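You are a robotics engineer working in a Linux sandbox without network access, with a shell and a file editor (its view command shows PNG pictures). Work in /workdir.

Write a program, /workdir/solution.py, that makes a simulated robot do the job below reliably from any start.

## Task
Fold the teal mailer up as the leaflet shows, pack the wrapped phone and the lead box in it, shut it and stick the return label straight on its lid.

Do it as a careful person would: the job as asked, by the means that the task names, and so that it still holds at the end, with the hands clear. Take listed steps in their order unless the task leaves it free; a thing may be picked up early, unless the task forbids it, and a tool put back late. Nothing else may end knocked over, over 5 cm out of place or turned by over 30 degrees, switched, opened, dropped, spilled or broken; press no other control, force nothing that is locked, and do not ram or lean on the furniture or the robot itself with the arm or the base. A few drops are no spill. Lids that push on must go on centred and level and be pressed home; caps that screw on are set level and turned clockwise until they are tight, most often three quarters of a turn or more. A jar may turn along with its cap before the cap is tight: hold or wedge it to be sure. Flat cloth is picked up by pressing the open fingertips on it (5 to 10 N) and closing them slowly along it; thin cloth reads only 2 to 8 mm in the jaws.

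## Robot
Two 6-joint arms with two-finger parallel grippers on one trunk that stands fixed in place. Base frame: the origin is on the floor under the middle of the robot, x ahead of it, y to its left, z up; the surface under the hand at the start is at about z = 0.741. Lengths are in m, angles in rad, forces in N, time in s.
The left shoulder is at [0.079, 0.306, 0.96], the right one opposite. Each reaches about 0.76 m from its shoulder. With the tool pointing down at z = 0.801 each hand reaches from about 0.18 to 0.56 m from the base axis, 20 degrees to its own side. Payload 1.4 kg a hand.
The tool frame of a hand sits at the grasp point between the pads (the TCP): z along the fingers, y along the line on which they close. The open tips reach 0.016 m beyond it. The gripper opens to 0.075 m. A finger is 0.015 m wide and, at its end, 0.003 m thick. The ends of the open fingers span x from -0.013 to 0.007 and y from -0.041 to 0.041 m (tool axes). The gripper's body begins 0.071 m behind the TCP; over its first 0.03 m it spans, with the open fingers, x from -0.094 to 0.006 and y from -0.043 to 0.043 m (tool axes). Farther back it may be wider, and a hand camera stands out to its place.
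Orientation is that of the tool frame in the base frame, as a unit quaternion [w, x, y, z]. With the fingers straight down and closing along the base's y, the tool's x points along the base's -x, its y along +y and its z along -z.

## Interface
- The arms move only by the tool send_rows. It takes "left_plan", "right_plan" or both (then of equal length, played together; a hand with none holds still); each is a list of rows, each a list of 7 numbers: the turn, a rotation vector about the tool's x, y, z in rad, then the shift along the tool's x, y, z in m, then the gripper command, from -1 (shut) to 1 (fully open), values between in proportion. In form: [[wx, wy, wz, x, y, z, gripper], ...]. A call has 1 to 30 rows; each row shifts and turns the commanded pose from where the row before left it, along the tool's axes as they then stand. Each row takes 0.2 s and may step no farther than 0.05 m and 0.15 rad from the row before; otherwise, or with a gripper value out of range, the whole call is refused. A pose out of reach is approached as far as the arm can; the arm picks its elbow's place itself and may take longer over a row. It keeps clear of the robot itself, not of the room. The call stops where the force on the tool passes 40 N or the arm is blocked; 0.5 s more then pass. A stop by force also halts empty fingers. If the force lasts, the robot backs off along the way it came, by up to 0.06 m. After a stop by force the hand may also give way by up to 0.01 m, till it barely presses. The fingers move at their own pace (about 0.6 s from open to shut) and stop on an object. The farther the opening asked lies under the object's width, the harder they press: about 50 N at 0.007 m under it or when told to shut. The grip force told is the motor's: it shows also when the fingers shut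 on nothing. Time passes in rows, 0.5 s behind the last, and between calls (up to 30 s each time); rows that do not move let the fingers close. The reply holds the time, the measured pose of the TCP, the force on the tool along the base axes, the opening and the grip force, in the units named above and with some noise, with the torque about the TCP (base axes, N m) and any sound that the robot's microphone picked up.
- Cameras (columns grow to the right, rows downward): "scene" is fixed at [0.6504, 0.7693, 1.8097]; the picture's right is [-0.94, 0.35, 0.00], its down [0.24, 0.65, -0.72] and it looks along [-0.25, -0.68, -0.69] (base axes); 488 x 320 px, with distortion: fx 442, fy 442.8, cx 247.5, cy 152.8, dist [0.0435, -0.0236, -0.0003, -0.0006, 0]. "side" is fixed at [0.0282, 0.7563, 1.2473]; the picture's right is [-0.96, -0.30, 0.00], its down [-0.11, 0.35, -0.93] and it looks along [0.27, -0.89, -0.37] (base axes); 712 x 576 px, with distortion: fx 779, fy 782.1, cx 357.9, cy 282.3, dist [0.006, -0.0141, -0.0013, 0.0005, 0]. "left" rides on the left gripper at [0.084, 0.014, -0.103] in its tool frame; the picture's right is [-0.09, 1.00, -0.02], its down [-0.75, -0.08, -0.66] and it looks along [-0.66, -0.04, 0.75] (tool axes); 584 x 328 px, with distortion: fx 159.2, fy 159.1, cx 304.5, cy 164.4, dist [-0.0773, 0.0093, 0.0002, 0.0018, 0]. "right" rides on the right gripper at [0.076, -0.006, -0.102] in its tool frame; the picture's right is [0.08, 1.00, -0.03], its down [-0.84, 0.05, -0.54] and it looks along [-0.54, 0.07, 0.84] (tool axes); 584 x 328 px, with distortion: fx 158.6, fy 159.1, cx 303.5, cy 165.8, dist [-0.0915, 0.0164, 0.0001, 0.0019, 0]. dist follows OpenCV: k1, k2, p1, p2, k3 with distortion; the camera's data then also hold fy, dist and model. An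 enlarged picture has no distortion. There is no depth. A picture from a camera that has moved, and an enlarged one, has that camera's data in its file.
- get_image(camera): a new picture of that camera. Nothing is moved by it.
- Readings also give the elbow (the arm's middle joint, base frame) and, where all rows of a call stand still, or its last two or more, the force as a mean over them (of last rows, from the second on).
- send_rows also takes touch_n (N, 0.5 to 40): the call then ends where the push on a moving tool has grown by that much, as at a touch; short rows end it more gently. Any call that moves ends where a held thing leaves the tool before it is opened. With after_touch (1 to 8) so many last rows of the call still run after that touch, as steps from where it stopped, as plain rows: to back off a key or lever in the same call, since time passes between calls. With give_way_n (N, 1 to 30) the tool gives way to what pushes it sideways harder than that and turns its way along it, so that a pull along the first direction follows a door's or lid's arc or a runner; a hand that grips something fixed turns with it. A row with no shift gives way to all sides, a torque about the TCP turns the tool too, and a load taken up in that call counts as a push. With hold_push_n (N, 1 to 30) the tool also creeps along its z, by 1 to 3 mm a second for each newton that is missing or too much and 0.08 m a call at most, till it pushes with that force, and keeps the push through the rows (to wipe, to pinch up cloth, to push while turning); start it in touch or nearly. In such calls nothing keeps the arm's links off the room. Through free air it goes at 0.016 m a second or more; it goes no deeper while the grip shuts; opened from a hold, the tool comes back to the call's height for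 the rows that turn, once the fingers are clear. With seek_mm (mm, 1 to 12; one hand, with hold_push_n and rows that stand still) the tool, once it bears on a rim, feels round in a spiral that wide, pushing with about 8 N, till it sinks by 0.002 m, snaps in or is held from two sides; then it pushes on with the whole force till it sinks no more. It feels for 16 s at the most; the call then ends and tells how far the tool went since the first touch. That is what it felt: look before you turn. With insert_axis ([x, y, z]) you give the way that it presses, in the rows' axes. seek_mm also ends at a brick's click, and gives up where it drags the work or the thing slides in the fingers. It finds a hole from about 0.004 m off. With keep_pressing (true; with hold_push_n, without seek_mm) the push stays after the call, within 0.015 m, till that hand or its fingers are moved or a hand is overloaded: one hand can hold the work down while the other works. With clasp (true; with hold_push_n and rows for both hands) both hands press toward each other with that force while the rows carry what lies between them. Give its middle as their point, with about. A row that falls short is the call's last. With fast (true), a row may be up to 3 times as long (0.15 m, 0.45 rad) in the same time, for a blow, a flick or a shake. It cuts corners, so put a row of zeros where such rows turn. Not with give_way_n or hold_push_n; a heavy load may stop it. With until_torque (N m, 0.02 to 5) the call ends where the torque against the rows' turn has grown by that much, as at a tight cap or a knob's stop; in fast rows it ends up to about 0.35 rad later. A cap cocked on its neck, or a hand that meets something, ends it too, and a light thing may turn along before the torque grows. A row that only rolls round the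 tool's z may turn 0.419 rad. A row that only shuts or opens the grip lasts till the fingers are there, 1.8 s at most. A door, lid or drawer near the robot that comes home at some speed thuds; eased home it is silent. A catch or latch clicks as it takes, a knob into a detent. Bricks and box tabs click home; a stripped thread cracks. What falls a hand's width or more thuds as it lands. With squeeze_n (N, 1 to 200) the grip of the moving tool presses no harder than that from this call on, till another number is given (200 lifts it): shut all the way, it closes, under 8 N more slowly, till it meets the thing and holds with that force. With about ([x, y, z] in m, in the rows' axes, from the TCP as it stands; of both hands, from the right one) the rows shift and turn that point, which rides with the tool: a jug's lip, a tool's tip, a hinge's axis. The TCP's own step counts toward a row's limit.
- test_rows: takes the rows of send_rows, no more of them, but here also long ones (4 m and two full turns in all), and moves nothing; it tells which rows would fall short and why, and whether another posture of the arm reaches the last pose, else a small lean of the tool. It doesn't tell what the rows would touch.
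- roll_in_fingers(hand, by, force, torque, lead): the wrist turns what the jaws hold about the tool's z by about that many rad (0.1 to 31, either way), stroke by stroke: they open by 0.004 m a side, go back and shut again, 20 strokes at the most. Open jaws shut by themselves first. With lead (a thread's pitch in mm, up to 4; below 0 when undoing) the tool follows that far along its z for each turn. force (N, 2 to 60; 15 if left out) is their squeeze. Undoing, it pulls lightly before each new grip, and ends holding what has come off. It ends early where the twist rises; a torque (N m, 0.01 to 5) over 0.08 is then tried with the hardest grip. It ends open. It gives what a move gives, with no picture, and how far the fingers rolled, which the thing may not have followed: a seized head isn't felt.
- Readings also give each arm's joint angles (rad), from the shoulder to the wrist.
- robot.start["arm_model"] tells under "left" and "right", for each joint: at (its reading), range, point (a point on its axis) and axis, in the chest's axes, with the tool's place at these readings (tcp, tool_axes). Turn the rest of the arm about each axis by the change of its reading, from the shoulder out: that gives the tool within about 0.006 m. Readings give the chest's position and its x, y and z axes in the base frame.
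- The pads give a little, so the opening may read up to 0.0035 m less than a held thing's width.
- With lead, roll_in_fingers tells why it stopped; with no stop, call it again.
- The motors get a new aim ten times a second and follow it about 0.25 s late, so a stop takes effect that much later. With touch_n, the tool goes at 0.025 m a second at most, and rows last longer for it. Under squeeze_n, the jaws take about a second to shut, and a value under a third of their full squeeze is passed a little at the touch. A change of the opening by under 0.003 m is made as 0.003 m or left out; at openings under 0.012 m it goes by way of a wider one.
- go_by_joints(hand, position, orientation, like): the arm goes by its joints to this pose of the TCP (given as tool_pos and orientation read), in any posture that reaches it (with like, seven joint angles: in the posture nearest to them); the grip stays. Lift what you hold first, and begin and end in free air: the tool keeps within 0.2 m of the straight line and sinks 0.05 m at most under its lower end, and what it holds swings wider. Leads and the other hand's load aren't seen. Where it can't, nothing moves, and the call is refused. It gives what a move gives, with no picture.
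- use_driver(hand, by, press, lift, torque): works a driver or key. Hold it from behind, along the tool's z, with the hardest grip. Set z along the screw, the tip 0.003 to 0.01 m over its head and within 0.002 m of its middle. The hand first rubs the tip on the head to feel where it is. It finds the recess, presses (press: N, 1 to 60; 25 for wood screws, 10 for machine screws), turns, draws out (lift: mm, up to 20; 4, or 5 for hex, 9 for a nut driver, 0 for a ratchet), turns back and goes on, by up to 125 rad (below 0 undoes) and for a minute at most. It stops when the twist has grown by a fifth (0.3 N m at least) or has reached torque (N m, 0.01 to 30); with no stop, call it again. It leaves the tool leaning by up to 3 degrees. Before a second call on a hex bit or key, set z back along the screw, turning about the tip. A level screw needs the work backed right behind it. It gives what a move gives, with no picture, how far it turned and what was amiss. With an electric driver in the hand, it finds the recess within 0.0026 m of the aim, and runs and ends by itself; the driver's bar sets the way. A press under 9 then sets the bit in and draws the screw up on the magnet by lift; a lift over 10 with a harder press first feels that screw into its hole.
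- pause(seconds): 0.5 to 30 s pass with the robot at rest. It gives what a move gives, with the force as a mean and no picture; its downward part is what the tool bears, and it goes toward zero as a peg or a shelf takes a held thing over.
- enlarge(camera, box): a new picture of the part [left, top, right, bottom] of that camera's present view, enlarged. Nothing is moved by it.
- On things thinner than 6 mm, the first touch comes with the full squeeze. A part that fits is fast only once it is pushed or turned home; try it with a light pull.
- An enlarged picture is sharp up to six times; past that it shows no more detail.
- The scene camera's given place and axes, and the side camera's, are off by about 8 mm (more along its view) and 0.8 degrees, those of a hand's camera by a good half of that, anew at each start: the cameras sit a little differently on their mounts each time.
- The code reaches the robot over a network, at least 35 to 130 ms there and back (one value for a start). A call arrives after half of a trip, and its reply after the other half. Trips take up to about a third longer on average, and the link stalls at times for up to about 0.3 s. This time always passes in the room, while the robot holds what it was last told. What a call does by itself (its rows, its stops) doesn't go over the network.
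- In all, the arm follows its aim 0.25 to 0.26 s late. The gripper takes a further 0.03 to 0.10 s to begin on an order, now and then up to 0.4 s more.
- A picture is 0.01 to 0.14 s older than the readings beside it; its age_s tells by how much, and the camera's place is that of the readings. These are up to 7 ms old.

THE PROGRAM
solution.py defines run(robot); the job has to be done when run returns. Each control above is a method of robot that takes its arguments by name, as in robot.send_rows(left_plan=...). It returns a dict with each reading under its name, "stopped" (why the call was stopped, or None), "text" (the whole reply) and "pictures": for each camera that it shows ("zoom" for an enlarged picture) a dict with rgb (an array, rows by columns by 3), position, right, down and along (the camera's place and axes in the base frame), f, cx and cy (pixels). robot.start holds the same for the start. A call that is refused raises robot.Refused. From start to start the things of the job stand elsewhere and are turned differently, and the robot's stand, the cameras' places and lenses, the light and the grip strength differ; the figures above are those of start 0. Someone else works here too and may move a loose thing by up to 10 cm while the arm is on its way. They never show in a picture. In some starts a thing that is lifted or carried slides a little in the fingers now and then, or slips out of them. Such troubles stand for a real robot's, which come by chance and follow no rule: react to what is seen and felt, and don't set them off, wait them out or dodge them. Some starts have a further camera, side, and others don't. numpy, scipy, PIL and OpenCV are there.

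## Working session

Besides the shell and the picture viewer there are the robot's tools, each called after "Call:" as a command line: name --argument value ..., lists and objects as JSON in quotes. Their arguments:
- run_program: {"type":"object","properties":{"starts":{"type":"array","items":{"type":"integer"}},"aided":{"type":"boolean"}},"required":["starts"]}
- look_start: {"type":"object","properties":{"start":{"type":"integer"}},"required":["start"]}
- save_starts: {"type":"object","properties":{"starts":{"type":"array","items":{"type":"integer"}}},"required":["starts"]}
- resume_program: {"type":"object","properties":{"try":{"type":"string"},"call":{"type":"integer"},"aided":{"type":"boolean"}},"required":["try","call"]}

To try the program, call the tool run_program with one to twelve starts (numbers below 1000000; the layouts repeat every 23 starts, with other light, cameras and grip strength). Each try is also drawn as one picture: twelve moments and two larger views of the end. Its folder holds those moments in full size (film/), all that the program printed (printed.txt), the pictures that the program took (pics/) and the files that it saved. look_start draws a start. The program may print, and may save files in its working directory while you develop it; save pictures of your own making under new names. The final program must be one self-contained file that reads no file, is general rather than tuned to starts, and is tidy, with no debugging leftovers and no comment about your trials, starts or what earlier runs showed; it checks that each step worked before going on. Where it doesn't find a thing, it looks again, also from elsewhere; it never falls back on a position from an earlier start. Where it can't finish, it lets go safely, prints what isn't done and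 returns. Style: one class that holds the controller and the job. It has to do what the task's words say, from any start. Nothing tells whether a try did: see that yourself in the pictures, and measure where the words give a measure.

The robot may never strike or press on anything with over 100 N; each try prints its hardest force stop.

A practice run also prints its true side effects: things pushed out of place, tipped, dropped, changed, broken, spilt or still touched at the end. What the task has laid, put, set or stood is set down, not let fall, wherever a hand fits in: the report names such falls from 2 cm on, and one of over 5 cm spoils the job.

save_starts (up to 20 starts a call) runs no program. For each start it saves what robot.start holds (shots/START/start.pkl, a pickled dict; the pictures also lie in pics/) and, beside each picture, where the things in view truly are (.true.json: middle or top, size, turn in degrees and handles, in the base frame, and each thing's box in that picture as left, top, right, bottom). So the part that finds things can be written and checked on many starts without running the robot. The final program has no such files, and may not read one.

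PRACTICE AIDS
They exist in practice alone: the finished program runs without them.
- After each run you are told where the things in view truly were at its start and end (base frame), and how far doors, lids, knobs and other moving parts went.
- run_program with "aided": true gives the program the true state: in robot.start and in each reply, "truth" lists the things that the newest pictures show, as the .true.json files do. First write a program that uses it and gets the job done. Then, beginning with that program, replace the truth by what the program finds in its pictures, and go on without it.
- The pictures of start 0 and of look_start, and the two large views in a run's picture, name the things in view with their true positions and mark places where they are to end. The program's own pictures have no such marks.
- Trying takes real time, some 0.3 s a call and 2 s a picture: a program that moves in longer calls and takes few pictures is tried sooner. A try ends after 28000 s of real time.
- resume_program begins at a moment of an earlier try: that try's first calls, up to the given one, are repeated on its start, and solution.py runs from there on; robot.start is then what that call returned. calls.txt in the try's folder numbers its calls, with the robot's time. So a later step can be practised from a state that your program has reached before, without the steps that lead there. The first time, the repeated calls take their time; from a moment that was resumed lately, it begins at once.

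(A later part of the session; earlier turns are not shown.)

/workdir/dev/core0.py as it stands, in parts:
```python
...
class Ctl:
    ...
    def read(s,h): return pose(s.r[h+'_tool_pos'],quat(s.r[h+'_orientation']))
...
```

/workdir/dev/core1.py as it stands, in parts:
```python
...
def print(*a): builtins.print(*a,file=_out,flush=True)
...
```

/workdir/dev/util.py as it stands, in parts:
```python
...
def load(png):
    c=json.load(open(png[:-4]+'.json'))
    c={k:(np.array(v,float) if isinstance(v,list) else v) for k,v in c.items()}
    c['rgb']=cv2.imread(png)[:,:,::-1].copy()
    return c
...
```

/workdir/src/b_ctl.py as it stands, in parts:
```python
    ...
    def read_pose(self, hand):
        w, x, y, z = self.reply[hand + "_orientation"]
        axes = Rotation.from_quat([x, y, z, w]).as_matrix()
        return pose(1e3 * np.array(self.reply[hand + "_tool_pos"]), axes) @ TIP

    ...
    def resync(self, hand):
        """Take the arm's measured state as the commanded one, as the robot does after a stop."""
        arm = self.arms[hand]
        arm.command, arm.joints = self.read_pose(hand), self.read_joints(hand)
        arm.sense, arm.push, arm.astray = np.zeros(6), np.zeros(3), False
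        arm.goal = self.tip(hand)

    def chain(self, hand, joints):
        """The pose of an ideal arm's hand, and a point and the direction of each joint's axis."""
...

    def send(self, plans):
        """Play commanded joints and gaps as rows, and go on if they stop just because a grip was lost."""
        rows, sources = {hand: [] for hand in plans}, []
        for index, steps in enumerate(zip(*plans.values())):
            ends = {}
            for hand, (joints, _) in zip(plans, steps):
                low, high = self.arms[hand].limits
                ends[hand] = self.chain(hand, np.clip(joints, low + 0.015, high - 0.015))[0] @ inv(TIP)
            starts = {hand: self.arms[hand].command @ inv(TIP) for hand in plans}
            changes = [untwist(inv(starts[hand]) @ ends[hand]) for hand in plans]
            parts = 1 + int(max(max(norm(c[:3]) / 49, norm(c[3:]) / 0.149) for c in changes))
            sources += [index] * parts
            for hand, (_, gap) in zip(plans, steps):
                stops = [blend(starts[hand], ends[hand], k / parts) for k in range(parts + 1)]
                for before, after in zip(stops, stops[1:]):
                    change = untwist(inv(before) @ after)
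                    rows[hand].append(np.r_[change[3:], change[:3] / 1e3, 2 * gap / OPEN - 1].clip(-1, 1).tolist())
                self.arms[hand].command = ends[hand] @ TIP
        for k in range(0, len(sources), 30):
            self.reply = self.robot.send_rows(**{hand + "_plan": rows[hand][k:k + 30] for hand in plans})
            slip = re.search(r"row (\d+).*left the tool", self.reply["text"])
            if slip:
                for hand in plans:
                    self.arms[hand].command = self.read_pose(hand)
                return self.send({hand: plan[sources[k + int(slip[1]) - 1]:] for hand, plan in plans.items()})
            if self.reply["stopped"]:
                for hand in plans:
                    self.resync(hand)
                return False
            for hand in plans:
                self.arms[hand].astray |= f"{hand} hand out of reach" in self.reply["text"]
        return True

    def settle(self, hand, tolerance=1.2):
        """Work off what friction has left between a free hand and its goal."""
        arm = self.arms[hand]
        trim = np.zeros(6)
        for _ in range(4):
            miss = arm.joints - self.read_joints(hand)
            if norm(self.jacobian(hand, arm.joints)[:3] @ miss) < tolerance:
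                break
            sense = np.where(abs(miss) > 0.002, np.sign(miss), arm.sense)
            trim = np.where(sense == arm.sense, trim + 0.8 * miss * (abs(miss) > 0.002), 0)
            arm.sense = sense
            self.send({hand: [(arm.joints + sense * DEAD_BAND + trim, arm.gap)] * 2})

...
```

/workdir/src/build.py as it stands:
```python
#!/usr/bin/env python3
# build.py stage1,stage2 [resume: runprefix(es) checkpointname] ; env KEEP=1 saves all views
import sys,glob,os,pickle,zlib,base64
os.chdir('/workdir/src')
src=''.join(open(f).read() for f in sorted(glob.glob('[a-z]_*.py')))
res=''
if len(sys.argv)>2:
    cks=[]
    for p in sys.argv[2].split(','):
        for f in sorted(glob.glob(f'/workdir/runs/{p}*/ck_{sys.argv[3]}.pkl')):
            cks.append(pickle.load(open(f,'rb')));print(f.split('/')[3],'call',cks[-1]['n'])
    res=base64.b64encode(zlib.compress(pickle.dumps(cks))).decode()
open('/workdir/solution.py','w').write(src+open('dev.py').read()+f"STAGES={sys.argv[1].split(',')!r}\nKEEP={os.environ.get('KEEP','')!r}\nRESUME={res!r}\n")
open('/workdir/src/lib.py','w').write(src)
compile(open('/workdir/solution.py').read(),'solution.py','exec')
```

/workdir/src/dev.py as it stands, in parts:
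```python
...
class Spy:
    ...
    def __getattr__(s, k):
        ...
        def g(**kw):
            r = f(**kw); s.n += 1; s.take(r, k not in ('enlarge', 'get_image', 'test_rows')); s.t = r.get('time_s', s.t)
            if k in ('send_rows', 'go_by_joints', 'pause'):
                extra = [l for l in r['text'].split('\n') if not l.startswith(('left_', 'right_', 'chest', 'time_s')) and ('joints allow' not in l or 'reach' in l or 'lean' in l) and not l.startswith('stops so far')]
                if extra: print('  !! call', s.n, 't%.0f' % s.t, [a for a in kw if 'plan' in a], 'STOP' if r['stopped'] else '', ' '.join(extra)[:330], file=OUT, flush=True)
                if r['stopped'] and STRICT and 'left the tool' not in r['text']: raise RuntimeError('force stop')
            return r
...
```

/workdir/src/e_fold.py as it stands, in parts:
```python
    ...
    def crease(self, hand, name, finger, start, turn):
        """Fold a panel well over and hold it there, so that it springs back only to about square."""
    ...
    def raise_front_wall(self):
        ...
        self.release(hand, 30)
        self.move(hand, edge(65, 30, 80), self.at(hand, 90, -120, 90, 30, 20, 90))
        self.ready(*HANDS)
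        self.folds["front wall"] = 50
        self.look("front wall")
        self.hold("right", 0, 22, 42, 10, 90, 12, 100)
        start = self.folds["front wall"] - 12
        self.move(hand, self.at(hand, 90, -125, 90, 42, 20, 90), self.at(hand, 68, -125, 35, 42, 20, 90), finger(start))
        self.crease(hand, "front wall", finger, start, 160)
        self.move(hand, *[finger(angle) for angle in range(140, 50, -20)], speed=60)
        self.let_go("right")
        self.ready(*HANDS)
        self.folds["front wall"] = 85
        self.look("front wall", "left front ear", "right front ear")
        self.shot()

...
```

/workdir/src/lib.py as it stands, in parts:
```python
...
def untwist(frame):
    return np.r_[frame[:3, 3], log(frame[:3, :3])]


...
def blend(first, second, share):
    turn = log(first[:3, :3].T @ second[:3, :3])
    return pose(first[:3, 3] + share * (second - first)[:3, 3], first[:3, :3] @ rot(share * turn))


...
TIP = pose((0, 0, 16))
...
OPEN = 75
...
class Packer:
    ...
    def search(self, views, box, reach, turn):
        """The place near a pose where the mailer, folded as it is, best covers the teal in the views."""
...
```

```bash
cd /workdir; rm -f view/a.png; dev/L 90 6 250 | sed -E 's/ (row|rfe)=[-0-9]+( |$)/ /g'; ls runs/066_start14/*.png | tr '\n' ' '
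```

```text
# 066_start14
[370 t539 c1] adopt (-4,-4,0) yaw 2 tilt 0 lfe=90 lbe=90 lW=17 low=90 lwt=74 liw=105 row=4
[370 t539 c1] == checkpoint free call 370
  !! call 376 t548 ['left_plan']  left hand out of reach, approached as far as the arm can: row 1 (row 1: the arm would meet the other arm; short by 0.011 m and 0.017 rad)
  !! call 377 t548 ['left_plan']  left hand out of reach, approached as far as the arm can: row 1 (row 1: the arm would meet the other arm; short by 0.004 m and 0.017 rad)
[380 t550 c1]  (-0,0,0) yaw 0 tilt 0 fw=85 bw=83 lfe=90 lbe=90 lW=17 low=90 lwt=78 liw=101 rbe=88 
[380 t550 c1] push5 l (92.9,-7.3,58.2) miss (5,-3,-1) rot 1 F (2,-1,18) gap 0.0
[383 t551 c1]  (-0,0,0) yaw 0 tilt 0 fw=85 bw=83 lfe=90 lbe=90 lW=17 low=90 lwt=80 liw=100 rbe=88 
[383 t551 c1] push10 l (92.8,-7.8,57.5) miss (5,-4,-2) rot 2 F (4,-3,22) gap 0.0
  !! call 384 t552 ['left_plan']  left hand out of reach, approached as far as the arm can: row 1 (row 1: the arm would meet the other arm; short by 0.009 m and 0.035 rad)
[386 t552 c1]  (-0,0,0) yaw 0 tilt 0 fw=85 bw=83 lfe=90 lbe=90 lW=17 low=90 lwt=80 liw=99 rbe=88 
[386 t552 c1] push18 l (92.8,-7.8,57.5) miss (5,-4,-2) rot 2 F (3,-2,24) gap 0.0
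  !! call 387 t553 ['left_plan']  left hand out of reach, approached as far as the arm can: row 1 (row 1: the arm would meet the other arm; short by 0.014 m and 0.052 rad)
[389 t553 c1]  (-0,0,0) yaw 0 tilt 0 fw=85 bw=83 lfe=90 lbe=90 lW=17 low=90 lwt=81 liw=98 rbe=88 
[389 t553 c1] push26 l (92.8,-7.8,57.5) miss (5,-4,-2) rot 2 F (3,-1,23) gap 0.0
[393 t559 c1]  (0,2,0) yaw -1 tilt 0 fw=85 bw=84 lfe=90 lbe=90 lW=17 low=90 lwt=81 liw=98 rbe=88
[393 t559 c1] open l (98.6,3.4,82.2) miss (11,7,3) rot 4 F (4,1,-7) gap 0.0
[395 t560 c1] == checkpoint t1 call 395
runs/066_start14/film.png runs/066_start14/s0367.png runs/066_start14/s0372.png runs/066_start14/s0379.png runs/066_start14/s0382.png runs/066_start14/s0385.png runs/066_start14/s0388.png runs/066_start14/s0392.png runs/066_start14/s0394.png 
```

```bash
cd /workdir; python3 -c "
import cv2,numpy as np
a=[cv2.imread('runs/066_start14/s%04d.png'%n) for n in (372,394)]
cv2.imwrite('view/b.png',np.uint8(np.clip(np.hstack(a)*1.8,0,255)))"
```

```text
(no output)
```

View /workdir/view/b.png

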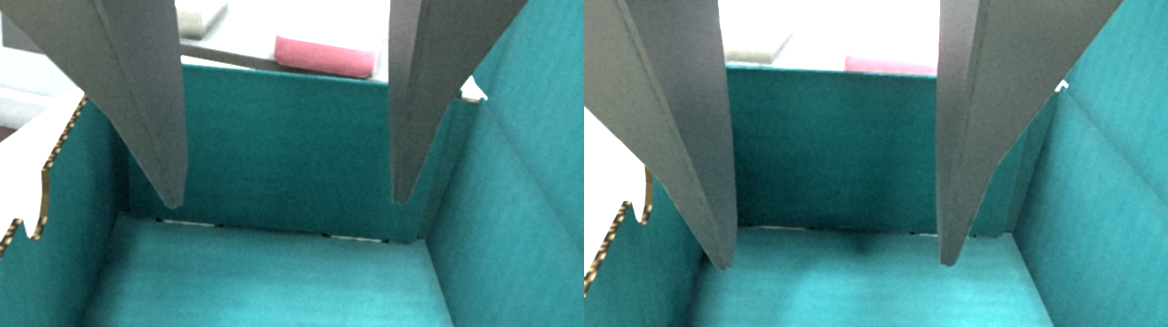

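```bash
cd /workdir/src; python3 - <<'E'
s=open('b_ctl.py').read()
old=s[s.index("    def send(self, plans):"):s.index("    def settle(")]
new='''    def send(self, plans):
        """Play commanded joints and gaps as rows; go on where a row falls short or a grip is lost."""
        rows, marks = {hand: [] for hand in plans}, []
        for index, steps in enumerate(zip(*plans.values())):
            starts, ends = {hand: self.arms[hand].command @ inv(TIP) for hand in plans}, {}
            for hand, (joints, _) in zip(plans, steps):
                low, high = self.arms[hand].limits
                self.arms[hand].command = self.chain(hand, np.clip(joints, low + 0.015, high - 0.015))[0]
                ends[hand] = self.arms[hand].command @ inv(TIP)
            changes = [untwist(inv(starts[hand]) @ ends[hand]) for hand in plans]
            parts = 1 + int(max(max(norm(c[:3]) / 49, norm(c[3:]) / 0.149) for c in changes))
            stops = [{hand: blend(starts[hand], ends[hand], k / parts) for hand in plans} for k in range(parts + 1)]
            for before, after in zip(stops, stops[1:]):
                marks.append((index, after))
                for hand, (_, gap) in zip(plans, steps):
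                    change = untwist(inv(before[hand]) @ after[hand])
                    rows[hand].append(np.r_[change[3:], change[:3] / 1e3, 2 * gap / OPEN - 1].clip(-1, 1).tolist())
        for k in range(0, len(marks), 30):
            self.reply = self.robot.send_rows(**{hand + "_plan": rows[hand][k:k + 30] for hand in plans})
            slip = re.search(r"row (\\d+).*left the tool", self.reply["text"])
            short = re.search(r"(left|right) hand out of reach.*?row (\\d+)", self.reply["text"])
            if slip:
                index = marks[k + int(slip[1]) - 1][0]
                for hand in plans:
                    self.arms[hand].command = self.read_pose(hand)
                return self.send({hand: plan[index:] for hand, plan in plans.items()})
            if self.reply["stopped"]:
                for hand in plans:
                    self.resync(hand)
                return False
            if short:
                index, reached = marks[k + int(short[2]) - 1]
                for hand in plans:
                    self.arms[hand].command, self.arms[hand].astray = reached[hand] @ TIP, True
                return self.send({hand: plan[index + 1:] for hand, plan in plans.items()})
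        return True

'''
open('b_ctl.py','w').write(s.replace(old,new))
d=open('dev.py').read()
d=d.replace("                if extra: print(","                extra += [l[-90:] for l in r['text'].split('\\n') if l not in extra and re.search('click|thud|sound|heard|crack', l)]\n                if extra: print(")
d=d.replace("' '.join(extra)[:330]","' '.join(extra).replace('out of reach, approached as far as the arm can','short').replace('; the commanded pose is now the measured one','')[:330]")
open('dev.py','w').write(d)
s=open('e_fold.py').read()
s=s.replace('self.crease(hand, "front wall", finger, start, 160)','self.crease(hand, "front wall", finger, start, 154)')
open('e_fold.py','w').write(s)
E
./build.py calibrate,c1,d1,raise_back_wall,d2,crease_back_wall,raise_front_wall; cd ..; python3 - <<'E'
import json,glob
for s in range(23):
    T={}
    for f in glob.glob(f'shots/{s}/**/*.true.json',recursive=True):
        d=json.load(open(f)); 
        for t in (d if isinstance(d,list) else d.get('things',d.get('truth',[]))): T[t['name']]=t
    f=lambda n:'%4d %4d %4d'%(1e3*T[n]['centre'][0],1e3*T[n]['centre'][1],T[n].get('yaw',0)) if n in T else '   ?    ?    ?'
    print('%2d'%s,'M',f('teal mailer'),'P',f('wrapped phone'),'B',f('lead box'),'L',f('return label'))
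E
```

```text
 0 M  268 -105  -62 P  499   28  -93 B  380   76 -162 L  363 -404 -117
 1 M  420  -58  -49 P  592  211 -107 B  364  282  158 L  577 -269 -122
 2 M  339  -69  -99 P  610  136   76 B  505  141  -33 L  472 -371 -109
 3 M  320  -77  -74 P  576  203   28 B  429  212  -87 L  403 -345  -67
 4 M  435  -17 -128 P  630  184  178 B  507  250 -175 L  609 -317  -79
 5 M  491   44 -100 P  649  201  -59 B  503  232  179 L  560 -257 -119
 6 M  282   -2  -67 P  457  210 -155 B  293  234  -77 L  497 -329  -93
 7 M  333    9 -100 P  435  205 -160 B  236  217  -21 L  515 -289 -116
 8 M  427   56  -88 P  575  261 -164 B  397  365  -67 L  566 -201  -99
 9 M  280  -35 -114 P  454  212 -122 B  306  288  -31 L  339 -304 -105
10 M  239  -46 -109 P  479  112   96 B  390  148 -112 L  481 -386  -92
11 M  351   54 -125 P  531  224  -98 B  294  258 -169 L  525 -250 -115
12 M  407 -170 -101 P  289   92   88 B  562  126  -24 L  534 -435 -103
13 M  369  -85  -91 P  630  156 -166 B  420  243  -94 L  586 -318 -114
14 M  360  -40 -100 P  601  161 -140 B  392  243 -154 L  521 -296 -110
15 M  271 -124  -86 P  458  111   -6 B  359  219 -130 L  378 -382 -110
16 M  328 -124  -95 P  524   88  173 B  403  163   -1 L  457 -393  -75
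17 M  326 -106 -107 P  552  179  -81 B  452  144  -60 L  547 -322 -118
18 M  338 -105  -84 P  634  130   22 B  483  156 -136 L  488 -373  -86
19 M  451  -35 -102 P  607  134 -123 B  342  175  -96 L  564 -318 -109
20 M  253  -22  -91 P  479  209   27 B  288  254  178 L  376 -322  -71
21 M  448  -14  -89 P  748  244   77 B  568  214   52 L  580 -275  -62
22 M  314 -139  -79 P  531   98  -61 B  305  135  -44 L  489 -388  -98
```

Call:
run_program --starts '[0,5,21,4,13]' --aided true

```text
start 0: the program ran to its end; ended at 104 s after 81 calls; force stops 0; side effects: none; picture: runs/067_start0/film.png
truly, at the start (base frame, m): teal mailer middle [0.268, -0.105, 0.742], turned -62.0 degrees; wrapped phone middle [0.499, 0.028, 0.751], turned -93.0 degrees; teal mailer inside top [0.271, -0.104, 0.743], turned -62.0 degrees; lead box middle [0.38, 0.076, 0.752], turned -162.0 degrees; return label middle [0.363, -0.404, 0.816], turned -117.0 degrees; teal mailer right inner wall middle [0.352, -0.267, 0.742], turned to -0.0 degrees (shut 90.0, open 0.0); label feeder middle [0.396, -0.421, 0.778], turned -117.0 degrees; teal mailer right wall top middle [0.338, -0.239, 0.742], turned to -0.0 degrees (shut 90.0, open 0.0); teal mailer right outer wall middle [0.323, -0.212, 0.742], turned to -0.0 degrees (shut 90.0, open 0.0); teal mailer right front ear middle [0.246, -0.244, 0.742], turned to -0.0 degrees (shut 90.0, open 0.0); teal mailer right back ear middle [0.394, -0.167, 0.742], turned to -0.0 degrees (shut 90.0, open 0.0); green wide plug middle [0.26, -0.506, 0.745], turned 130.0 degrees; blue wide plug middle [0.281, -0.528, 0.746], turned 167.0 degrees; teal mailer front wall middle [0.193, -0.145, 0.742], turned to -0.0 degrees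 (shut 90.0, open 0.0); blue small plug middle [0.297, -0.548, 0.745], turned 172.0 degrees; teal mailer right lid wing middle [0.467, -0.118, 0.742], turned to 0.0 degrees (shut 90.0, open 0.0)
truly, at the end (base frame, m): teal mailer middle [0.268, -0.105, 0.742], turned -62.0 degrees; wrapped phone middle [0.499, 0.028, 0.751], turned -93.0 degrees; teal mailer inside top [0.271, -0.104, 0.743], turned -62.0 degrees; lead box middle [0.38, 0.076, 0.752], turned -162.0 degrees; return label middle [0.363, -0.404, 0.816], turned -117.0 degrees; teal mailer right outer wall middle [0.323, -0.212, 0.742], turned to -0.0 degrees (shut 90.0, open 0.0); teal mailer right wall top middle [0.338, -0.239, 0.742], turned to -0.0 degrees (shut 90.0, open 0.0); teal mailer right inner wall middle [0.352, -0.267, 0.742], turned to -0.0 degrees (shut 90.0, open 0.0); teal mailer right back ear middle [0.394, -0.167, 0.742], turned to -0.0 degrees (shut 90.0, open 0.0); teal mailer right front ear middle [0.246, -0.244, 0.742], turned to -0.0 degrees (shut 90.0, open 0.0); teal mailer left lid wing middle [0.37, 0.066, 0.742], turned to -0.0 degrees (shut 90.0, open 0.0); teal mailer back wall middle [0.343, -0.066, 0.742], turned to -0.0 degrees (shut 90.0, open 0.0); teal mailer front wall middle [0.193, -0.145, 0.742], turned to -0.0 degrees (shut 90.0, open 0.0); teal mailer right lid wing middle [0.467, -0.118, 0.742], turned to 0.0 degrees (shut 90.0, open 0.0); teal mailer left back ear middle [0.289, 0.033, 0.742], turned to 0.0 degrees (shut 90.0, open 0.0); label feeder middle [0.396, -0.421, 0.778], turned -117.0 degrees
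truly, parts that move: teal mailer right inner wall turns from 90 (shut) to 0 (open) degrees: -0 at the start, -0 to -0 on the way, -0 at the end; teal mailer right wall top turns from 90 (shut) to 0 (open) degrees: -0 at the start, -0 to -0 on the way, -0 at the end; teal mailer right outer wall turns from 90 (shut) to 0 (open) degrees: -0 at the start, -0 to -0 on the way, -0 at the end; teal mailer right front ear turns from 90 (shut) to 0 (open) degrees: -0 at the start, -0 to -0 on the way, -0 at the end; teal mailer right back ear turns from 90 (shut) to 0 (open) degrees: -0 at the start, -0 to -0 on the way, -0 at the end; teal mailer front wall turns from 90 (shut) to 0 (open) degrees: -0 at the start, -0 to -0 on the way, -0 at the end; teal mailer right lid wing turns from 90 (shut) to 0 (open) degrees: 0 at the start, 0 to 0 on the way, 0 at the end; teal mailer left lid wing turns from 90 (shut) to 0 (open) degrees: -0 at the start, -0 to -0 on the way, -0 at the end

start 5: the program ran to its end; ended at 412 s after 240 calls; force stops 0; side effects: none; picture: runs/067_start5/film.png
truly, at the start (base frame, m): teal mailer middle [0.491, 0.044, 0.747], turned -100.0 degrees; wrapped phone middle [0.649, 0.201, 0.756], turned -59.0 degrees; teal mailer inside top [0.495, 0.043, 0.748], turned -100.0 degrees; lead box middle [0.503, 0.232, 0.758], turned 179.0 degrees; return label middle [0.56, -0.257, 0.821], turned -119.0 degrees; teal mailer right front ear middle [0.39, -0.053, 0.748], turned to -0.0 degrees (shut 90.0, open 0.0); teal mailer right inner wall middle [0.46, -0.136, 0.747], turned to -0.0 degrees (shut 90.0, open 0.0); teal mailer right wall top middle [0.465, -0.105, 0.747], turned to -0.0 degrees (shut 90.0, open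 0.0); teal mailer right outer wall middle [0.471, -0.074, 0.747], turned to -0.0 degrees (shut 90.0, open 0.0); teal mailer front wall middle [0.408, 0.058, 0.747], turned to 0.0 degrees (shut 90.0, open 0.0); teal mailer right back ear middle [0.554, -0.082, 0.747], turned to 0.0 degrees (shut 90.0, open 0.0); teal mailer back wall middle [0.575, 0.029, 0.747], turned to -0.0 degrees (shut 90.0, open 0.0); teal mailer left front ear middle [0.428, 0.169, 0.747], turned to -0.0 degrees (shut 90.0, open 0.0); label feeder middle [0.593, -0.275, 0.784], turned -119.0 degrees; teal mailer right lid wing middle [0.641, -0.088, 0.748], turned to 0.0 degrees (shut 90.0, open 0.0); teal mailer left outer wall middle [0.512, 0.162, 0.747], turned to -0.0 degrees (shut 90.0, open 0.0)
truly, at the end (base frame, m): teal mailer middle [0.478, 0.056, 0.748], turned -93.0 degrees; wrapped phone middle [0.518, 0.361, 0.755], turned -89.0 degrees; teal mailer inside top [0.482, 0.056, 0.749], turned -93.0 degrees; lead box middle [0.416, 0.368, 0.756], turned -89.0 degrees; return label middle [0.56, -0.257, 0.821], turned -119.0 degrees; teal mailer right inner wall middle [0.468, -0.125, 0.748], turned to -0.0 degrees (shut 90.0, open 0.0); teal mailer right wall top middle [0.469, -0.095, 0.748], turned to 0.1 degrees (shut 90.0, open 0.0); teal mailer left inner wall middle [0.487, 0.238, 0.748], turned to -0.0 degrees (shut 90.0, open 0.0); teal mailer left wall top middle [0.486, 0.207, 0.748], turned to 0.1 degrees (shut 90.0, open 0.0); teal mailer right outer wall middle [0.471, -0.063, 0.748], turned to 0.0 degrees (shut 90.0, open 0.0); teal mailer left outer wall middle [0.484, 0.176, 0.748], turned to 0.0 degrees (shut 90.0, open 0.0); teal mailer right front ear middle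 [0.388, -0.052, 0.748], turned to 0.0 degrees (shut 90.0, open 0.0); teal mailer left front ear middle [0.4, 0.174, 0.748], turned to 0.0 degrees (shut 90.0, open 0.0); teal mailer right back ear middle [0.555, -0.061, 0.748], turned to 0.1 degrees (shut 90.0, open 0.0); teal mailer left back ear middle [0.567, 0.165, 0.748], turned to 0.0 degrees (shut 90.0, open 0.0); teal mailer front wall middle [0.393, 0.061, 0.748], turned to 0.0 degrees (shut 90.0, open 0.0)
truly, parts that move: teal mailer right front ear turns from 90 (shut) to 0 (open) degrees: -0 at the start, -0 to -0 on the way, 0 at the end; teal mailer right inner wall turns from 90 (shut) to 0 (open) degrees: -0 at the start, -0 to -0 on the way, -0 at the end; teal mailer right wall top turns from 90 (shut) to 0 (open) degrees: -0 at the start, -0 to 0.1 on the way, 0.1 at the end; teal mailer right outer wall turns from 90 (shut) to 0 (open) degrees: -0 at the start, -0 to -0 on the way, 0 at the end; teal mailer front wall turns from 90 (shut) to 0 (open) degrees: 0 at the start, 0 to 0 on the way, 0 at the end; teal mailer right back ear turns from 90 (shut) to 0 (open) degrees: 0 at the start, 0 to 0.1 on the way, 0.1 at the end; teal mailer back wall turns from 90 (shut) to 0 (open) degrees: -0 at the start, -0.1 to -0 on the way, -0 at the end; teal mailer left front ear turns from 90 (shut) to 0 (open) degrees: -0 at the start, -0 to -0 on the way, 0 at the end

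start 21: the program ran to its end; ended at 381 s after 225 calls; force stops 0; side effects: none; picture: runs/067_start21/film.png
truly, at the start (base frame, m): teal mailer middle [0.448, -0.014, 0.731], turned -89.0 degrees; wrapped phone middle [0.748, 0.244, 0.739], turned 77.0 degrees; teal mailer inside top [0.452, -0.014, 0.732], turned -89.0 degrees; lead box middle [0.568, 0.214, 0.74], turned 52.0 degrees; return label middle [0.58, -0.275, 0.805], turned -62.0 degrees; teal mailer right front ear middle [0.367, -0.128, 0.731], turned to -0.0 degrees (shut 90.0, open 0.0); teal mailer front wall middle [0.364, -0.015, 0.731], turned to 0.0 degrees (shut 90.0, open 0.0); teal mailer right outer wall middle [0.45, -0.134, 0.731], turned to -0.0 degrees (shut 90.0, open 0.0); teal mailer right wall top middle [0.451, -0.165, 0.731], turned to 0.0 degrees (shut 90.0, open 0.0); teal mailer right inner wall middle [0.451, -0.196, 0.731], turned to 0.0 degrees (shut 90.0, open 0.0); teal mailer left front ear middle [0.363, 0.098, 0.731], turned to -0.0 degrees (shut 90.0, open 0.0); teal mailer right back ear middle [0.533, -0.126, 0.731], turned to 0.0 degrees (shut 90.0, open 0.0); teal mailer back wall middle [0.533, -0.013, 0.731], turned to -0.0 degrees (shut 90.0, open 0.0); teal mailer left outer wall middle [0.446, 0.106, 0.731], turned to -0.0 degrees (shut 90.0, open 0.0); teal mailer left wall top middle [0.446, 0.137, 0.731], turned to 0.0 degrees (shut 90.0, open 0.0); teal mailer left back ear middle [0.53, 0.1, 0.731], turned to 0.0 degrees (shut 90.0, open 0.0)
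truly, at the end (base frame, m): teal mailer middle [0.435, 0.063, 0.731], turned -92.0 degrees; wrapped phone middle [0.481, 0.369, 0.739], turned -90.0 degrees; teal mailer inside top [0.439, 0.063, 0.732], turned -92.0 degrees; lead box middle [0.378, 0.368, 0.74], turned -89.0 degrees; return label middle [0.58, -0.275, 0.805], turned -62.0 degrees; teal mailer left inner wall middle [0.442, 0.245, 0.731], turned to -0.0 degrees (shut 90.0, open 0.0); teal mailer left wall top middle [0.441, 0.215, 0.731], turned to 0.2 degrees (shut 90.0, open 0.0); teal mailer right inner wall middle [0.429, -0.119, 0.731], turned to -0.0 degrees (shut 90.0, open 0.0); teal mailer right wall top middle [0.43, -0.088, 0.731], turned to 0.2 degrees (shut 90.0, open 0.0); teal mailer left outer wall middle [0.44, 0.183, 0.731], turned to 0.0 degrees (shut 90.0, open 0.0); teal mailer right outer wall middle [0.431, -0.056, 0.731], turned to 0.0 degrees (shut 90.0, open 0.0); teal mailer left back ear middle [0.503, 0.174, 0.757], turned to -0.9 degrees (shut 90.0, open 0.0); teal mailer right back ear middle [0.495, -0.052, 0.757], turned to -0.9 degrees (shut 90.0, open 0.0); teal mailer left front ear middle [0.356, 0.179, 0.731], turned to 0.0 degrees (shut 90.0, open 0.0); teal mailer right front ear middle [0.348, -0.047, 0.731], turned to 0.0 degrees (shut 90.0, open 0.0); teal mailer left lid wing middle [0.55, 0.162, 0.829], turned to 20.4 degrees (shut 90.0, open 0.0)
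truly, parts that move: teal mailer right front ear turns from 90 (shut) to 0 (open) degrees: -0 at the start, -0 to -0 on the way, 0 at the end; teal mailer front wall turns from 90 (shut) to 0 (open) degrees: 0 at the start, 0 to 1.2 on the way, 0 at the end; teal mailer right outer wall turns from 90 (shut) to 0 (open) degrees: -0 at the start, -0 to 0.1 on the way, 0 at the end; teal mailer right wall top turns from 90 (shut) to 0 (open) degrees: 0 at the start, 0 to 0.2 on the way, 0.2 at the end; teal mailer right inner wall turns from 90 (shut) to 0 (open) degrees: 0 at the start, 0 to 0 on the way, -0 at the end; teal mailer left front ear turns from 90 (shut) to 0 (open) degrees: -0 at the start, -0 to -0 on the way, 0 at the end; teal mailer right back ear turns from 90 (shut) to 0 (open) degrees: 0 at the start, -0.9 to 0.1 on the way, -0.9 at the end; teal mailer back wall turns from 90 (shut) to 0 (open) degrees: -0 at the start, -0.1 to 143.8 on the way, 73.6 at the end

start 4: the program ran to its end; ended at 146 s after 102 calls; force stops 0; side effects: none; picture: runs/067_start4/film.png
truly, at the start (base frame, m): teal mailer middle [0.435, -0.017, 0.735], turned -128.0 degrees; wrapped phone middle [0.63, 0.184, 0.742], turned 178.0 degrees; teal mailer inside top [0.438, -0.019, 0.736], turned -128.0 degrees; lead box middle [0.507, 0.25, 0.743], turned -175.0 degrees; return label middle [0.609, -0.317, 0.809], turned -79.0 degrees; teal mailer right wall top middle [0.342, -0.136, 0.735], turned to 0.0 degrees (shut 90.0, open 0.0); teal mailer right inner wall middle [0.323, -0.16, 0.735], turned to 0.0 degrees (shut 90.0, open 0.0); teal mailer right outer wall middle [0.361, -0.111, 0.735], turned to -0.0 degrees (shut 90.0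, open 0.0); teal mailer right front ear middle [0.3, -0.055, 0.735], turned to -0.0 degrees (shut 90.0, open 0.0); teal mailer right back ear middle [0.431, -0.157, 0.735], turned to 0.0 degrees (shut 90.0, open 0.0); teal mailer front wall middle [0.368, 0.035, 0.735], turned to 0.0 degrees (shut 90.0, open 0.0); teal mailer back wall middle [0.502, -0.069, 0.735], turned to -0.0 degrees (shut 90.0, open 0.0); teal mailer right lid wing middle [0.505, -0.204, 0.735], turned to 0.0 degrees (shut 90.0, open 0.0); teal mailer lid middle [0.568, -0.121, 0.735], turned to -0.0 degrees (shut 90.0, open 0.0); teal mailer left front ear middle [0.439, 0.124, 0.735], turned to -0.0 degrees (shut 90.0, open 0.0); teal mailer left outer wall middle [0.509, 0.078, 0.735], turned to -0.0 degrees (shut 90.0, open 0.0)
truly, at the end (base frame, m): teal mailer middle [0.402, 0.014, 0.735], turned -104.0 degrees; wrapped phone middle [0.462, 0.378, 0.742], turned -92.0 degrees; teal mailer inside top [0.406, 0.013, 0.736], turned -104.0 degrees; lead box middle [0.361, 0.374, 0.743], turned -90.0 degrees; return label middle [0.609, -0.317, 0.809], turned -79.0 degrees; teal mailer right outer wall middle [0.374, -0.102, 0.735], turned to -0.0 degrees (shut 90.0, open 0.0); teal mailer right wall top middle [0.367, -0.133, 0.735], turned to 0.1 degrees (shut 90.0, open 0.0); teal mailer left front ear middle [0.348, 0.144, 0.735], turned to -0.0 degrees (shut 90.0, open 0.0); teal mailer right inner wall middle [0.36, -0.163, 0.735], turned to -0.0 degrees (shut 90.0, open 0.0); teal mailer left outer wall middle [0.43, 0.131, 0.735], turned to -0.0 degrees (shut 90.0, open 0.0); teal mailer left wall top middle [0.438, 0.161, 0.735], turned to 0.2 degrees (shut 90.0, open 0.0);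 teal mailer right front ear middle [0.295, -0.076, 0.735], turned to 0.0 degrees (shut 90.0, open 0.0); teal mailer right back ear middle [0.457, -0.115, 0.735], turned to 0.0 degrees (shut 90.0, open 0.0); teal mailer left inner wall middle [0.445, 0.191, 0.735], turned to -0.0 degrees (shut 90.0, open 0.0); teal mailer front wall middle [0.32, 0.034, 0.735], turned to 0.0 degrees (shut 90.0, open 0.0); teal mailer left back ear middle [0.51, 0.105, 0.735], turned to 0.0 degrees (shut 90.0, open 0.0)
truly, parts that move: teal mailer right wall top turns from 90 (shut) to 0 (open) degrees: 0 at the start, 0 to 0.1 on the way, 0.1 at the end; teal mailer right inner wall turns from 90 (shut) to 0 (open) degrees: 0 at the start, 0 to 0 on the way, -0 at the end; teal mailer right outer wall turns from 90 (shut) to 0 (open) degrees: -0 at the start, -0 to -0 on the way, -0 at the end; teal mailer right front ear turns from 90 (shut) to 0 (open) degrees: -0 at the start, -0 to -0 on the way, 0 at the end; teal mailer right back ear turns from 90 (shut) to 0 (open) degrees: 0 at the start, 0 to 0 on the way, 0 at the end; teal mailer front wall turns from 90 (shut) to 0 (open) degrees: 0 at the start, 0 to 0 on the way, 0 at the end; teal mailer back wall turns from 90 (shut) to 0 (open) degrees: -0 at the start, -0 to -0 on the way, -0 at the end; teal mailer right lid wing turns from 90 (shut) to 0 (open) degrees: 0 at the start, 0 to 0 on the way, 0 at the end

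start 13: the program ran to its end; ended at 342 s after 204 calls; force stops 0; side effects: none; picture: runs/067_start13/film.png
truly, at the start (base frame, m): teal mailer middle [0.369, -0.085, 0.74], turned -91.0 degrees; wrapped phone middle [0.63, 0.156, 0.747], turned -166.0 degrees; teal mailer inside top [0.373, -0.085, 0.741], turned -91.0 degrees; lead box middle [0.42, 0.243, 0.748], turned -94.0 degrees; return label middle [0.586, -0.318, 0.814], turned -114.0 degrees; teal mailer left inner wall middle [0.371, 0.097, 0.74], turned to 0.0 degrees (shut 90.0, open 0.0); teal mailer left wall top middle [0.371, 0.066, 0.74], turned to 0.0 degrees (shut 90.0, open 0.0); teal mailer left front ear middle [0.287, 0.029, 0.74], turned to -0.0 degrees (shut 90.0, open 0.0); teal mailer left outer wall middle [0.37, 0.035, 0.74], turned to -0.0 degrees (shut 90.0, open 0.0); teal mailer left back ear middle [0.453, 0.027, 0.74], turned to 0.0 degrees (shut 90.0, open 0.0); teal mailer front wall middle [0.284, -0.084, 0.74], turned to 0.0 degrees (shut 90.0, open 0.0); green wide plug middle [0.412, -0.484, 0.743], turned -176.0 degrees; teal mailer left lid wing middle [0.54, 0.017, 0.74], turned to 0.0 degrees (shut 90.0, open 0.0); teal mailer back wall middle [0.454, -0.086, 0.74], turned to -0.0 degrees (shut 90.0, open 0.0); green small plug middle [0.447, -0.534, 0.743], turned -166.0 degrees; teal mailer right inner wall middle [0.366, -0.267, 0.74], turned to 0.0 degrees (shut 90.0, open 0.0)
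truly, at the end (base frame, m): teal mailer middle [0.429, 0.068, 0.74], turned -90.0 degrees; wrapped phone middle [0.415, 0.371, 0.747], turned 90.0 degrees; teal mailer inside top [0.433, 0.068, 0.741], turned -90.0 degrees; lead box middle [0.312, 0.369, 0.748], turned -90.0 degrees; return label middle [0.586, -0.318, 0.814], turned -114.0 degrees; teal mailer left inner wall middle [0.429, 0.25, 0.74], turned to -0.0 degrees (shut 90.0, open 0.0); teal mailer left wall top middle [0.429, 0.219, 0.74], turned to 0.2 degrees (shut 90.0, open 0.0); teal mailer right inner wall middle [0.428, -0.114, 0.74], turned to -0.0 degrees (shut 90.0, open 0.0); teal mailer right wall top middle [0.429, -0.083, 0.74], turned to 0.1 degrees (shut 90.0, open 0.0); teal mailer left outer wall middle [0.429, 0.188, 0.74], turned to 0.0 degrees (shut 90.0, open 0.0); teal mailer right outer wall middle [0.429, -0.052, 0.74], turned to 0.0 degrees (shut 90.0, open 0.0); teal mailer left front ear middle [0.346, 0.181, 0.74], turned to 0.0 degrees (shut 90.0, open 0.0); teal mailer right front ear middle [0.345, -0.045, 0.74], turned to 0.0 degrees (shut 90.0, open 0.0); teal mailer left back ear middle [0.512, 0.181, 0.74], turned to 0.0 degrees (shut 90.0, open 0.0); teal mailer right back ear middle [0.512, -0.045, 0.74], turned to 0.1 degrees (shut 90.0, open 0.0); teal mailer front wall middle [0.344, 0.068, 0.74], turned to 0.0 degrees (shut 90.0, open 0.0)
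truly, parts that move: teal mailer left inner wall turns from 90 (shut) to 0 (open) degrees: 0 at the start, 0 to 0 on the way, -0 at the end; teal mailer left wall top turns from 90 (shut) to 0 (open) degrees: 0 at the start, 0 to 0.2 on the way, 0.2 at the end; teal mailer left front ear turns from 90 (shut) to 0 (open) degrees: -0 at the start, -0 to -0 on the way, 0 at the end; teal mailer left outer wall turns from 90 (shut) to 0 (open) degrees: -0 at the start, -0 to -0 on the way, 0 at the end; teal mailer left back ear turns from 90 (shut) to 0 (open) degrees: 0 at the start, 0 to 0 on the way, 0 at the end; teal mailer front wall turns from 90 (shut) to 0 (open) degrees: 0 at the start, 0 to 0 on the way, 0 at the end; teal mailer left lid wing turns from 90 (shut) to 0 (open) degrees: 0 at the start, 0 to 29.4 on the way, 7.5 at the end; teal mailer back wall turns from 90 (shut) to 0 (open) degrees: -0 at the start, -0 to -0 on the way, 0 at the end
```

```bash
cd /workdir; for d in runs/067_*; do echo "# $d"; grep -E "look|over|FAIL|!!" $d/out.txt | grep -E "bw|FAIL|!!" | sed -E 's/ (lwt|liw|rwt|riw|low|row)=[-0-9()]+//g; s/ c[0-9]+\]/]/' | cut -c1-170 | tail -9; done
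```

```text
# runs/067_start0
[80 t103] FAILED Unfinished('the lead box could not be found') [('c1', 1204), ('clear_away', 896), ('survey', 812)]
# runs/067_start13
[170 t268] look 312 0.56 [420.  63.] -90.8 err [-0. -0.] -0.8 tilt 0 bw=123 lW=9
[190 t312] look 329 0.47 [421.  64.] -90.6 err [1. 1.] -0.6 tilt 0 bw=117 lW=4
[203 t340] look 217 0.28 [422.  62.] -90.5 err [ 1. -1.] -0.5 tilt 0 fw=137(0) bw=115 lfe=-4(0) lW=-2
[203 t340] FAILED RuntimeError('lost') [('raise_front_wall', 1115), ('look', 698), ('interpret', 1286)]
# runs/067_start21
[159 t258] look 628 0.85 [397.  14.] -92.1 err [0. 0.] -0.1 tilt 0 bw=30 lW=22(20)
[170 t274] look 446 0.62 [436.  66.] -90.2 err [-1.  0.] 0.8 tilt 0 bw=26 lW=22(20)
[184 t298] over 144 l (67.1,29.5,26.2) miss (-1,18,20) rot 5 F (3,1,6) gap 0.0 bw=144 l=-36 lbe=-12 lW=20
[190 t311] look 527 0.71 [433.  65.] -91.7 err [-2.  1.] 0.3 tilt 0 bw=74 lW=-11
[210 t352] look 542 0.73 [433.  65.] -91.8 err [-1.  1.] 0.2 tilt 0 bw=72 lW=-7(20)
[217 t369] over 154 l (68.3,-17.0,22.7) miss (0,2,-1) rot 0 F (1,-2,2) gap 0.0 bw=74 l=-34
[223 t380] look 398 0.50 [434.  64.] -91.7 err [-0. -0.] 0.3 tilt 0 fw=135 bw=70 lfe=-5(0) lW=-8(20) rfe=-5(0)
# runs/067_start4
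[101 t144] FAILED RuntimeError('lost') [('d1', 1207), ('drag', 942), ('look', 698), ('interpret', 1286)]
# runs/067_start5
[206 t337] look 320 0.77 [474.  63.] -93.0 err [-1.  1.] 0.0 tilt 0 bw=128 lW=13
[226 t381] look 378 0.90 [475.  62.] -92.6 err [0. 1.] 0.4 tilt 0 bw=128 lW=13
[239 t410] look 253 0.52 [475.  62.] -92.8 err [-1. -0.] 0.2 tilt 0 fw=139(0) bw=128 lfe=-6(0) lW=13 rfe=-6(0)
[239 t410] FAILED RuntimeError('lost') [('raise_front_wall', 1115), ('look', 698), ('interpret', 1286)]
```

```bash
cd /workdir; for s in 5 13 21; do d=runs/067_start$s; echo "# $d"; sed -n '/checkpoint d1/,/checkpoint raise_back/p' $d/out.txt | sed -E 's/ (lwt|liw|rwt|riw|low|row)=[-0-9()]+//g; s/ c[0-9]+\]/]/' | cut -c1-170 ; done; tail -4 runs/067_start4/out.txt | cut -c1-170; echo '#14'; sed -n '/checkpoint d1/,/checkpoint raise_back/p' runs/043_start14/out.txt | cut -c1-170
```

```text
# runs/067_start5
[111 t155] == checkpoint d1 call 111
[118 t172] touch l (89.5,168.0,4.3) miss (-39,-6,4) rot 5 F (1,-1,1) gap 19.7 
[122 t178] 24 8:14 43 0.0
[128 t187] look 637 0.86 [436.  20.] -90.5 err [ 1. -0.] 0.5 tilt 0 
[136 t203] touch l (128.0,173.2,0.8) miss (-2,-1,-0) rot 0 F (7,-7,1) gap 20.6 
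[142 t210] 24 8:13 1 15:22 1 19:37 41 3.8
[148 t220] look 636 0.86 [436.  21.] -90.4 err [ 1. -0.] 0.6 tilt 0 lW=3
[153 t232] touch l (128.2,174.2,1.5) miss (-1,0,1) rot 0 F (8,-5,1) gap 20.6 
[161 t242] 24 8:16 2 14:26 2 17:29 2 19:31 1 21:35 1 35.8
[167 t252] look 604 0.81 [436.  21.] -90.3 err [0. 0.] 0.7 tilt 0 lW=11
[181 t286] look 633 0.87 [429.  11.] -100.0 err [ 1. -0.] -0.0 tilt 0 lW=8
[183 t287] == checkpoint raise_back_wall call 183
# runs/067_start13
[110 t150] == checkpoint d1 call 110
[118 t167] touch l (126.9,172.2,0.8) miss (-3,-2,1) rot 0 F (7,-5,3) gap 21.4 
[125 t175] 9 8:9 4 16:24 3 19:28 4 22:31 3 29.4
[131 t185] look 616 0.83 [352.  16.] -91.4 err [1. 2.] -0.4 tilt 0 lW=8
[145 t218] look 588 0.79 [351.  14.] -91.6 err [-0.  0.] -0.6 tilt 0 lW=8
[147 t219] == checkpoint raise_back_wall call 147
# runs/067_start21
[125 t191] == checkpoint d1 call 125
[132 t207] touch l (126.3,173.6,2.3) miss (-3,-0,2) rot 0 F (6,-5,2) gap 20.5 
[139 t215] 18 8:12 4 15:18 4 20:30 3 22:32 3 30.9
[145 t225] look 606 0.82 [396.  18.] -90.6 err [-2.  1.] 0.4 tilt 0 lW=10
[159 t258] look 628 0.85 [397.  14.] -92.1 err [0. 0.] -0.1 tilt 0 bw=30 lW=22(20)
[161 t259] == checkpoint raise_back_wall call 161
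[91 t121 c4] == checkpoint c1 call 91
[101 t144 c4] look 48 0.07 [378.  17.] -87.8 err [-23.  -1.] 16.2 tilt 0 
[101 t144 c4] FAILED RuntimeError('lost') [('d1', 1207), ('drag', 942), ('look', 698), ('interpret', 1286)]
[102 t146 c4] == checkpoint fail call 102
#14
[104 t144 c3] == checkpoint d1 call 104
[112 t162 c3] touch l (126.4,173.8,0.6) miss (-4,-0,1) rot 0 F (6,-2,2) gap 21.3 
[119 t170 c3] 9 8:9 4 16:24 4 19:30 3 21:34 3 31.5
[125 t180 c3] look 616 0.83 [353.  13.] -92.8 err [-1.  1.] 0.2 tilt 0 lW=11
  !! call 134 t205 ['left_plan']  the right forearm leant on something, up to 4 N
[140 t214 c4] look 605 0.82 [351.   9.] -96.0 err [-1.  1.] -0.0 tilt 0 bw=49 lW=20
[142 t216 c4] == checkpoint raise_back_wall call 142
```

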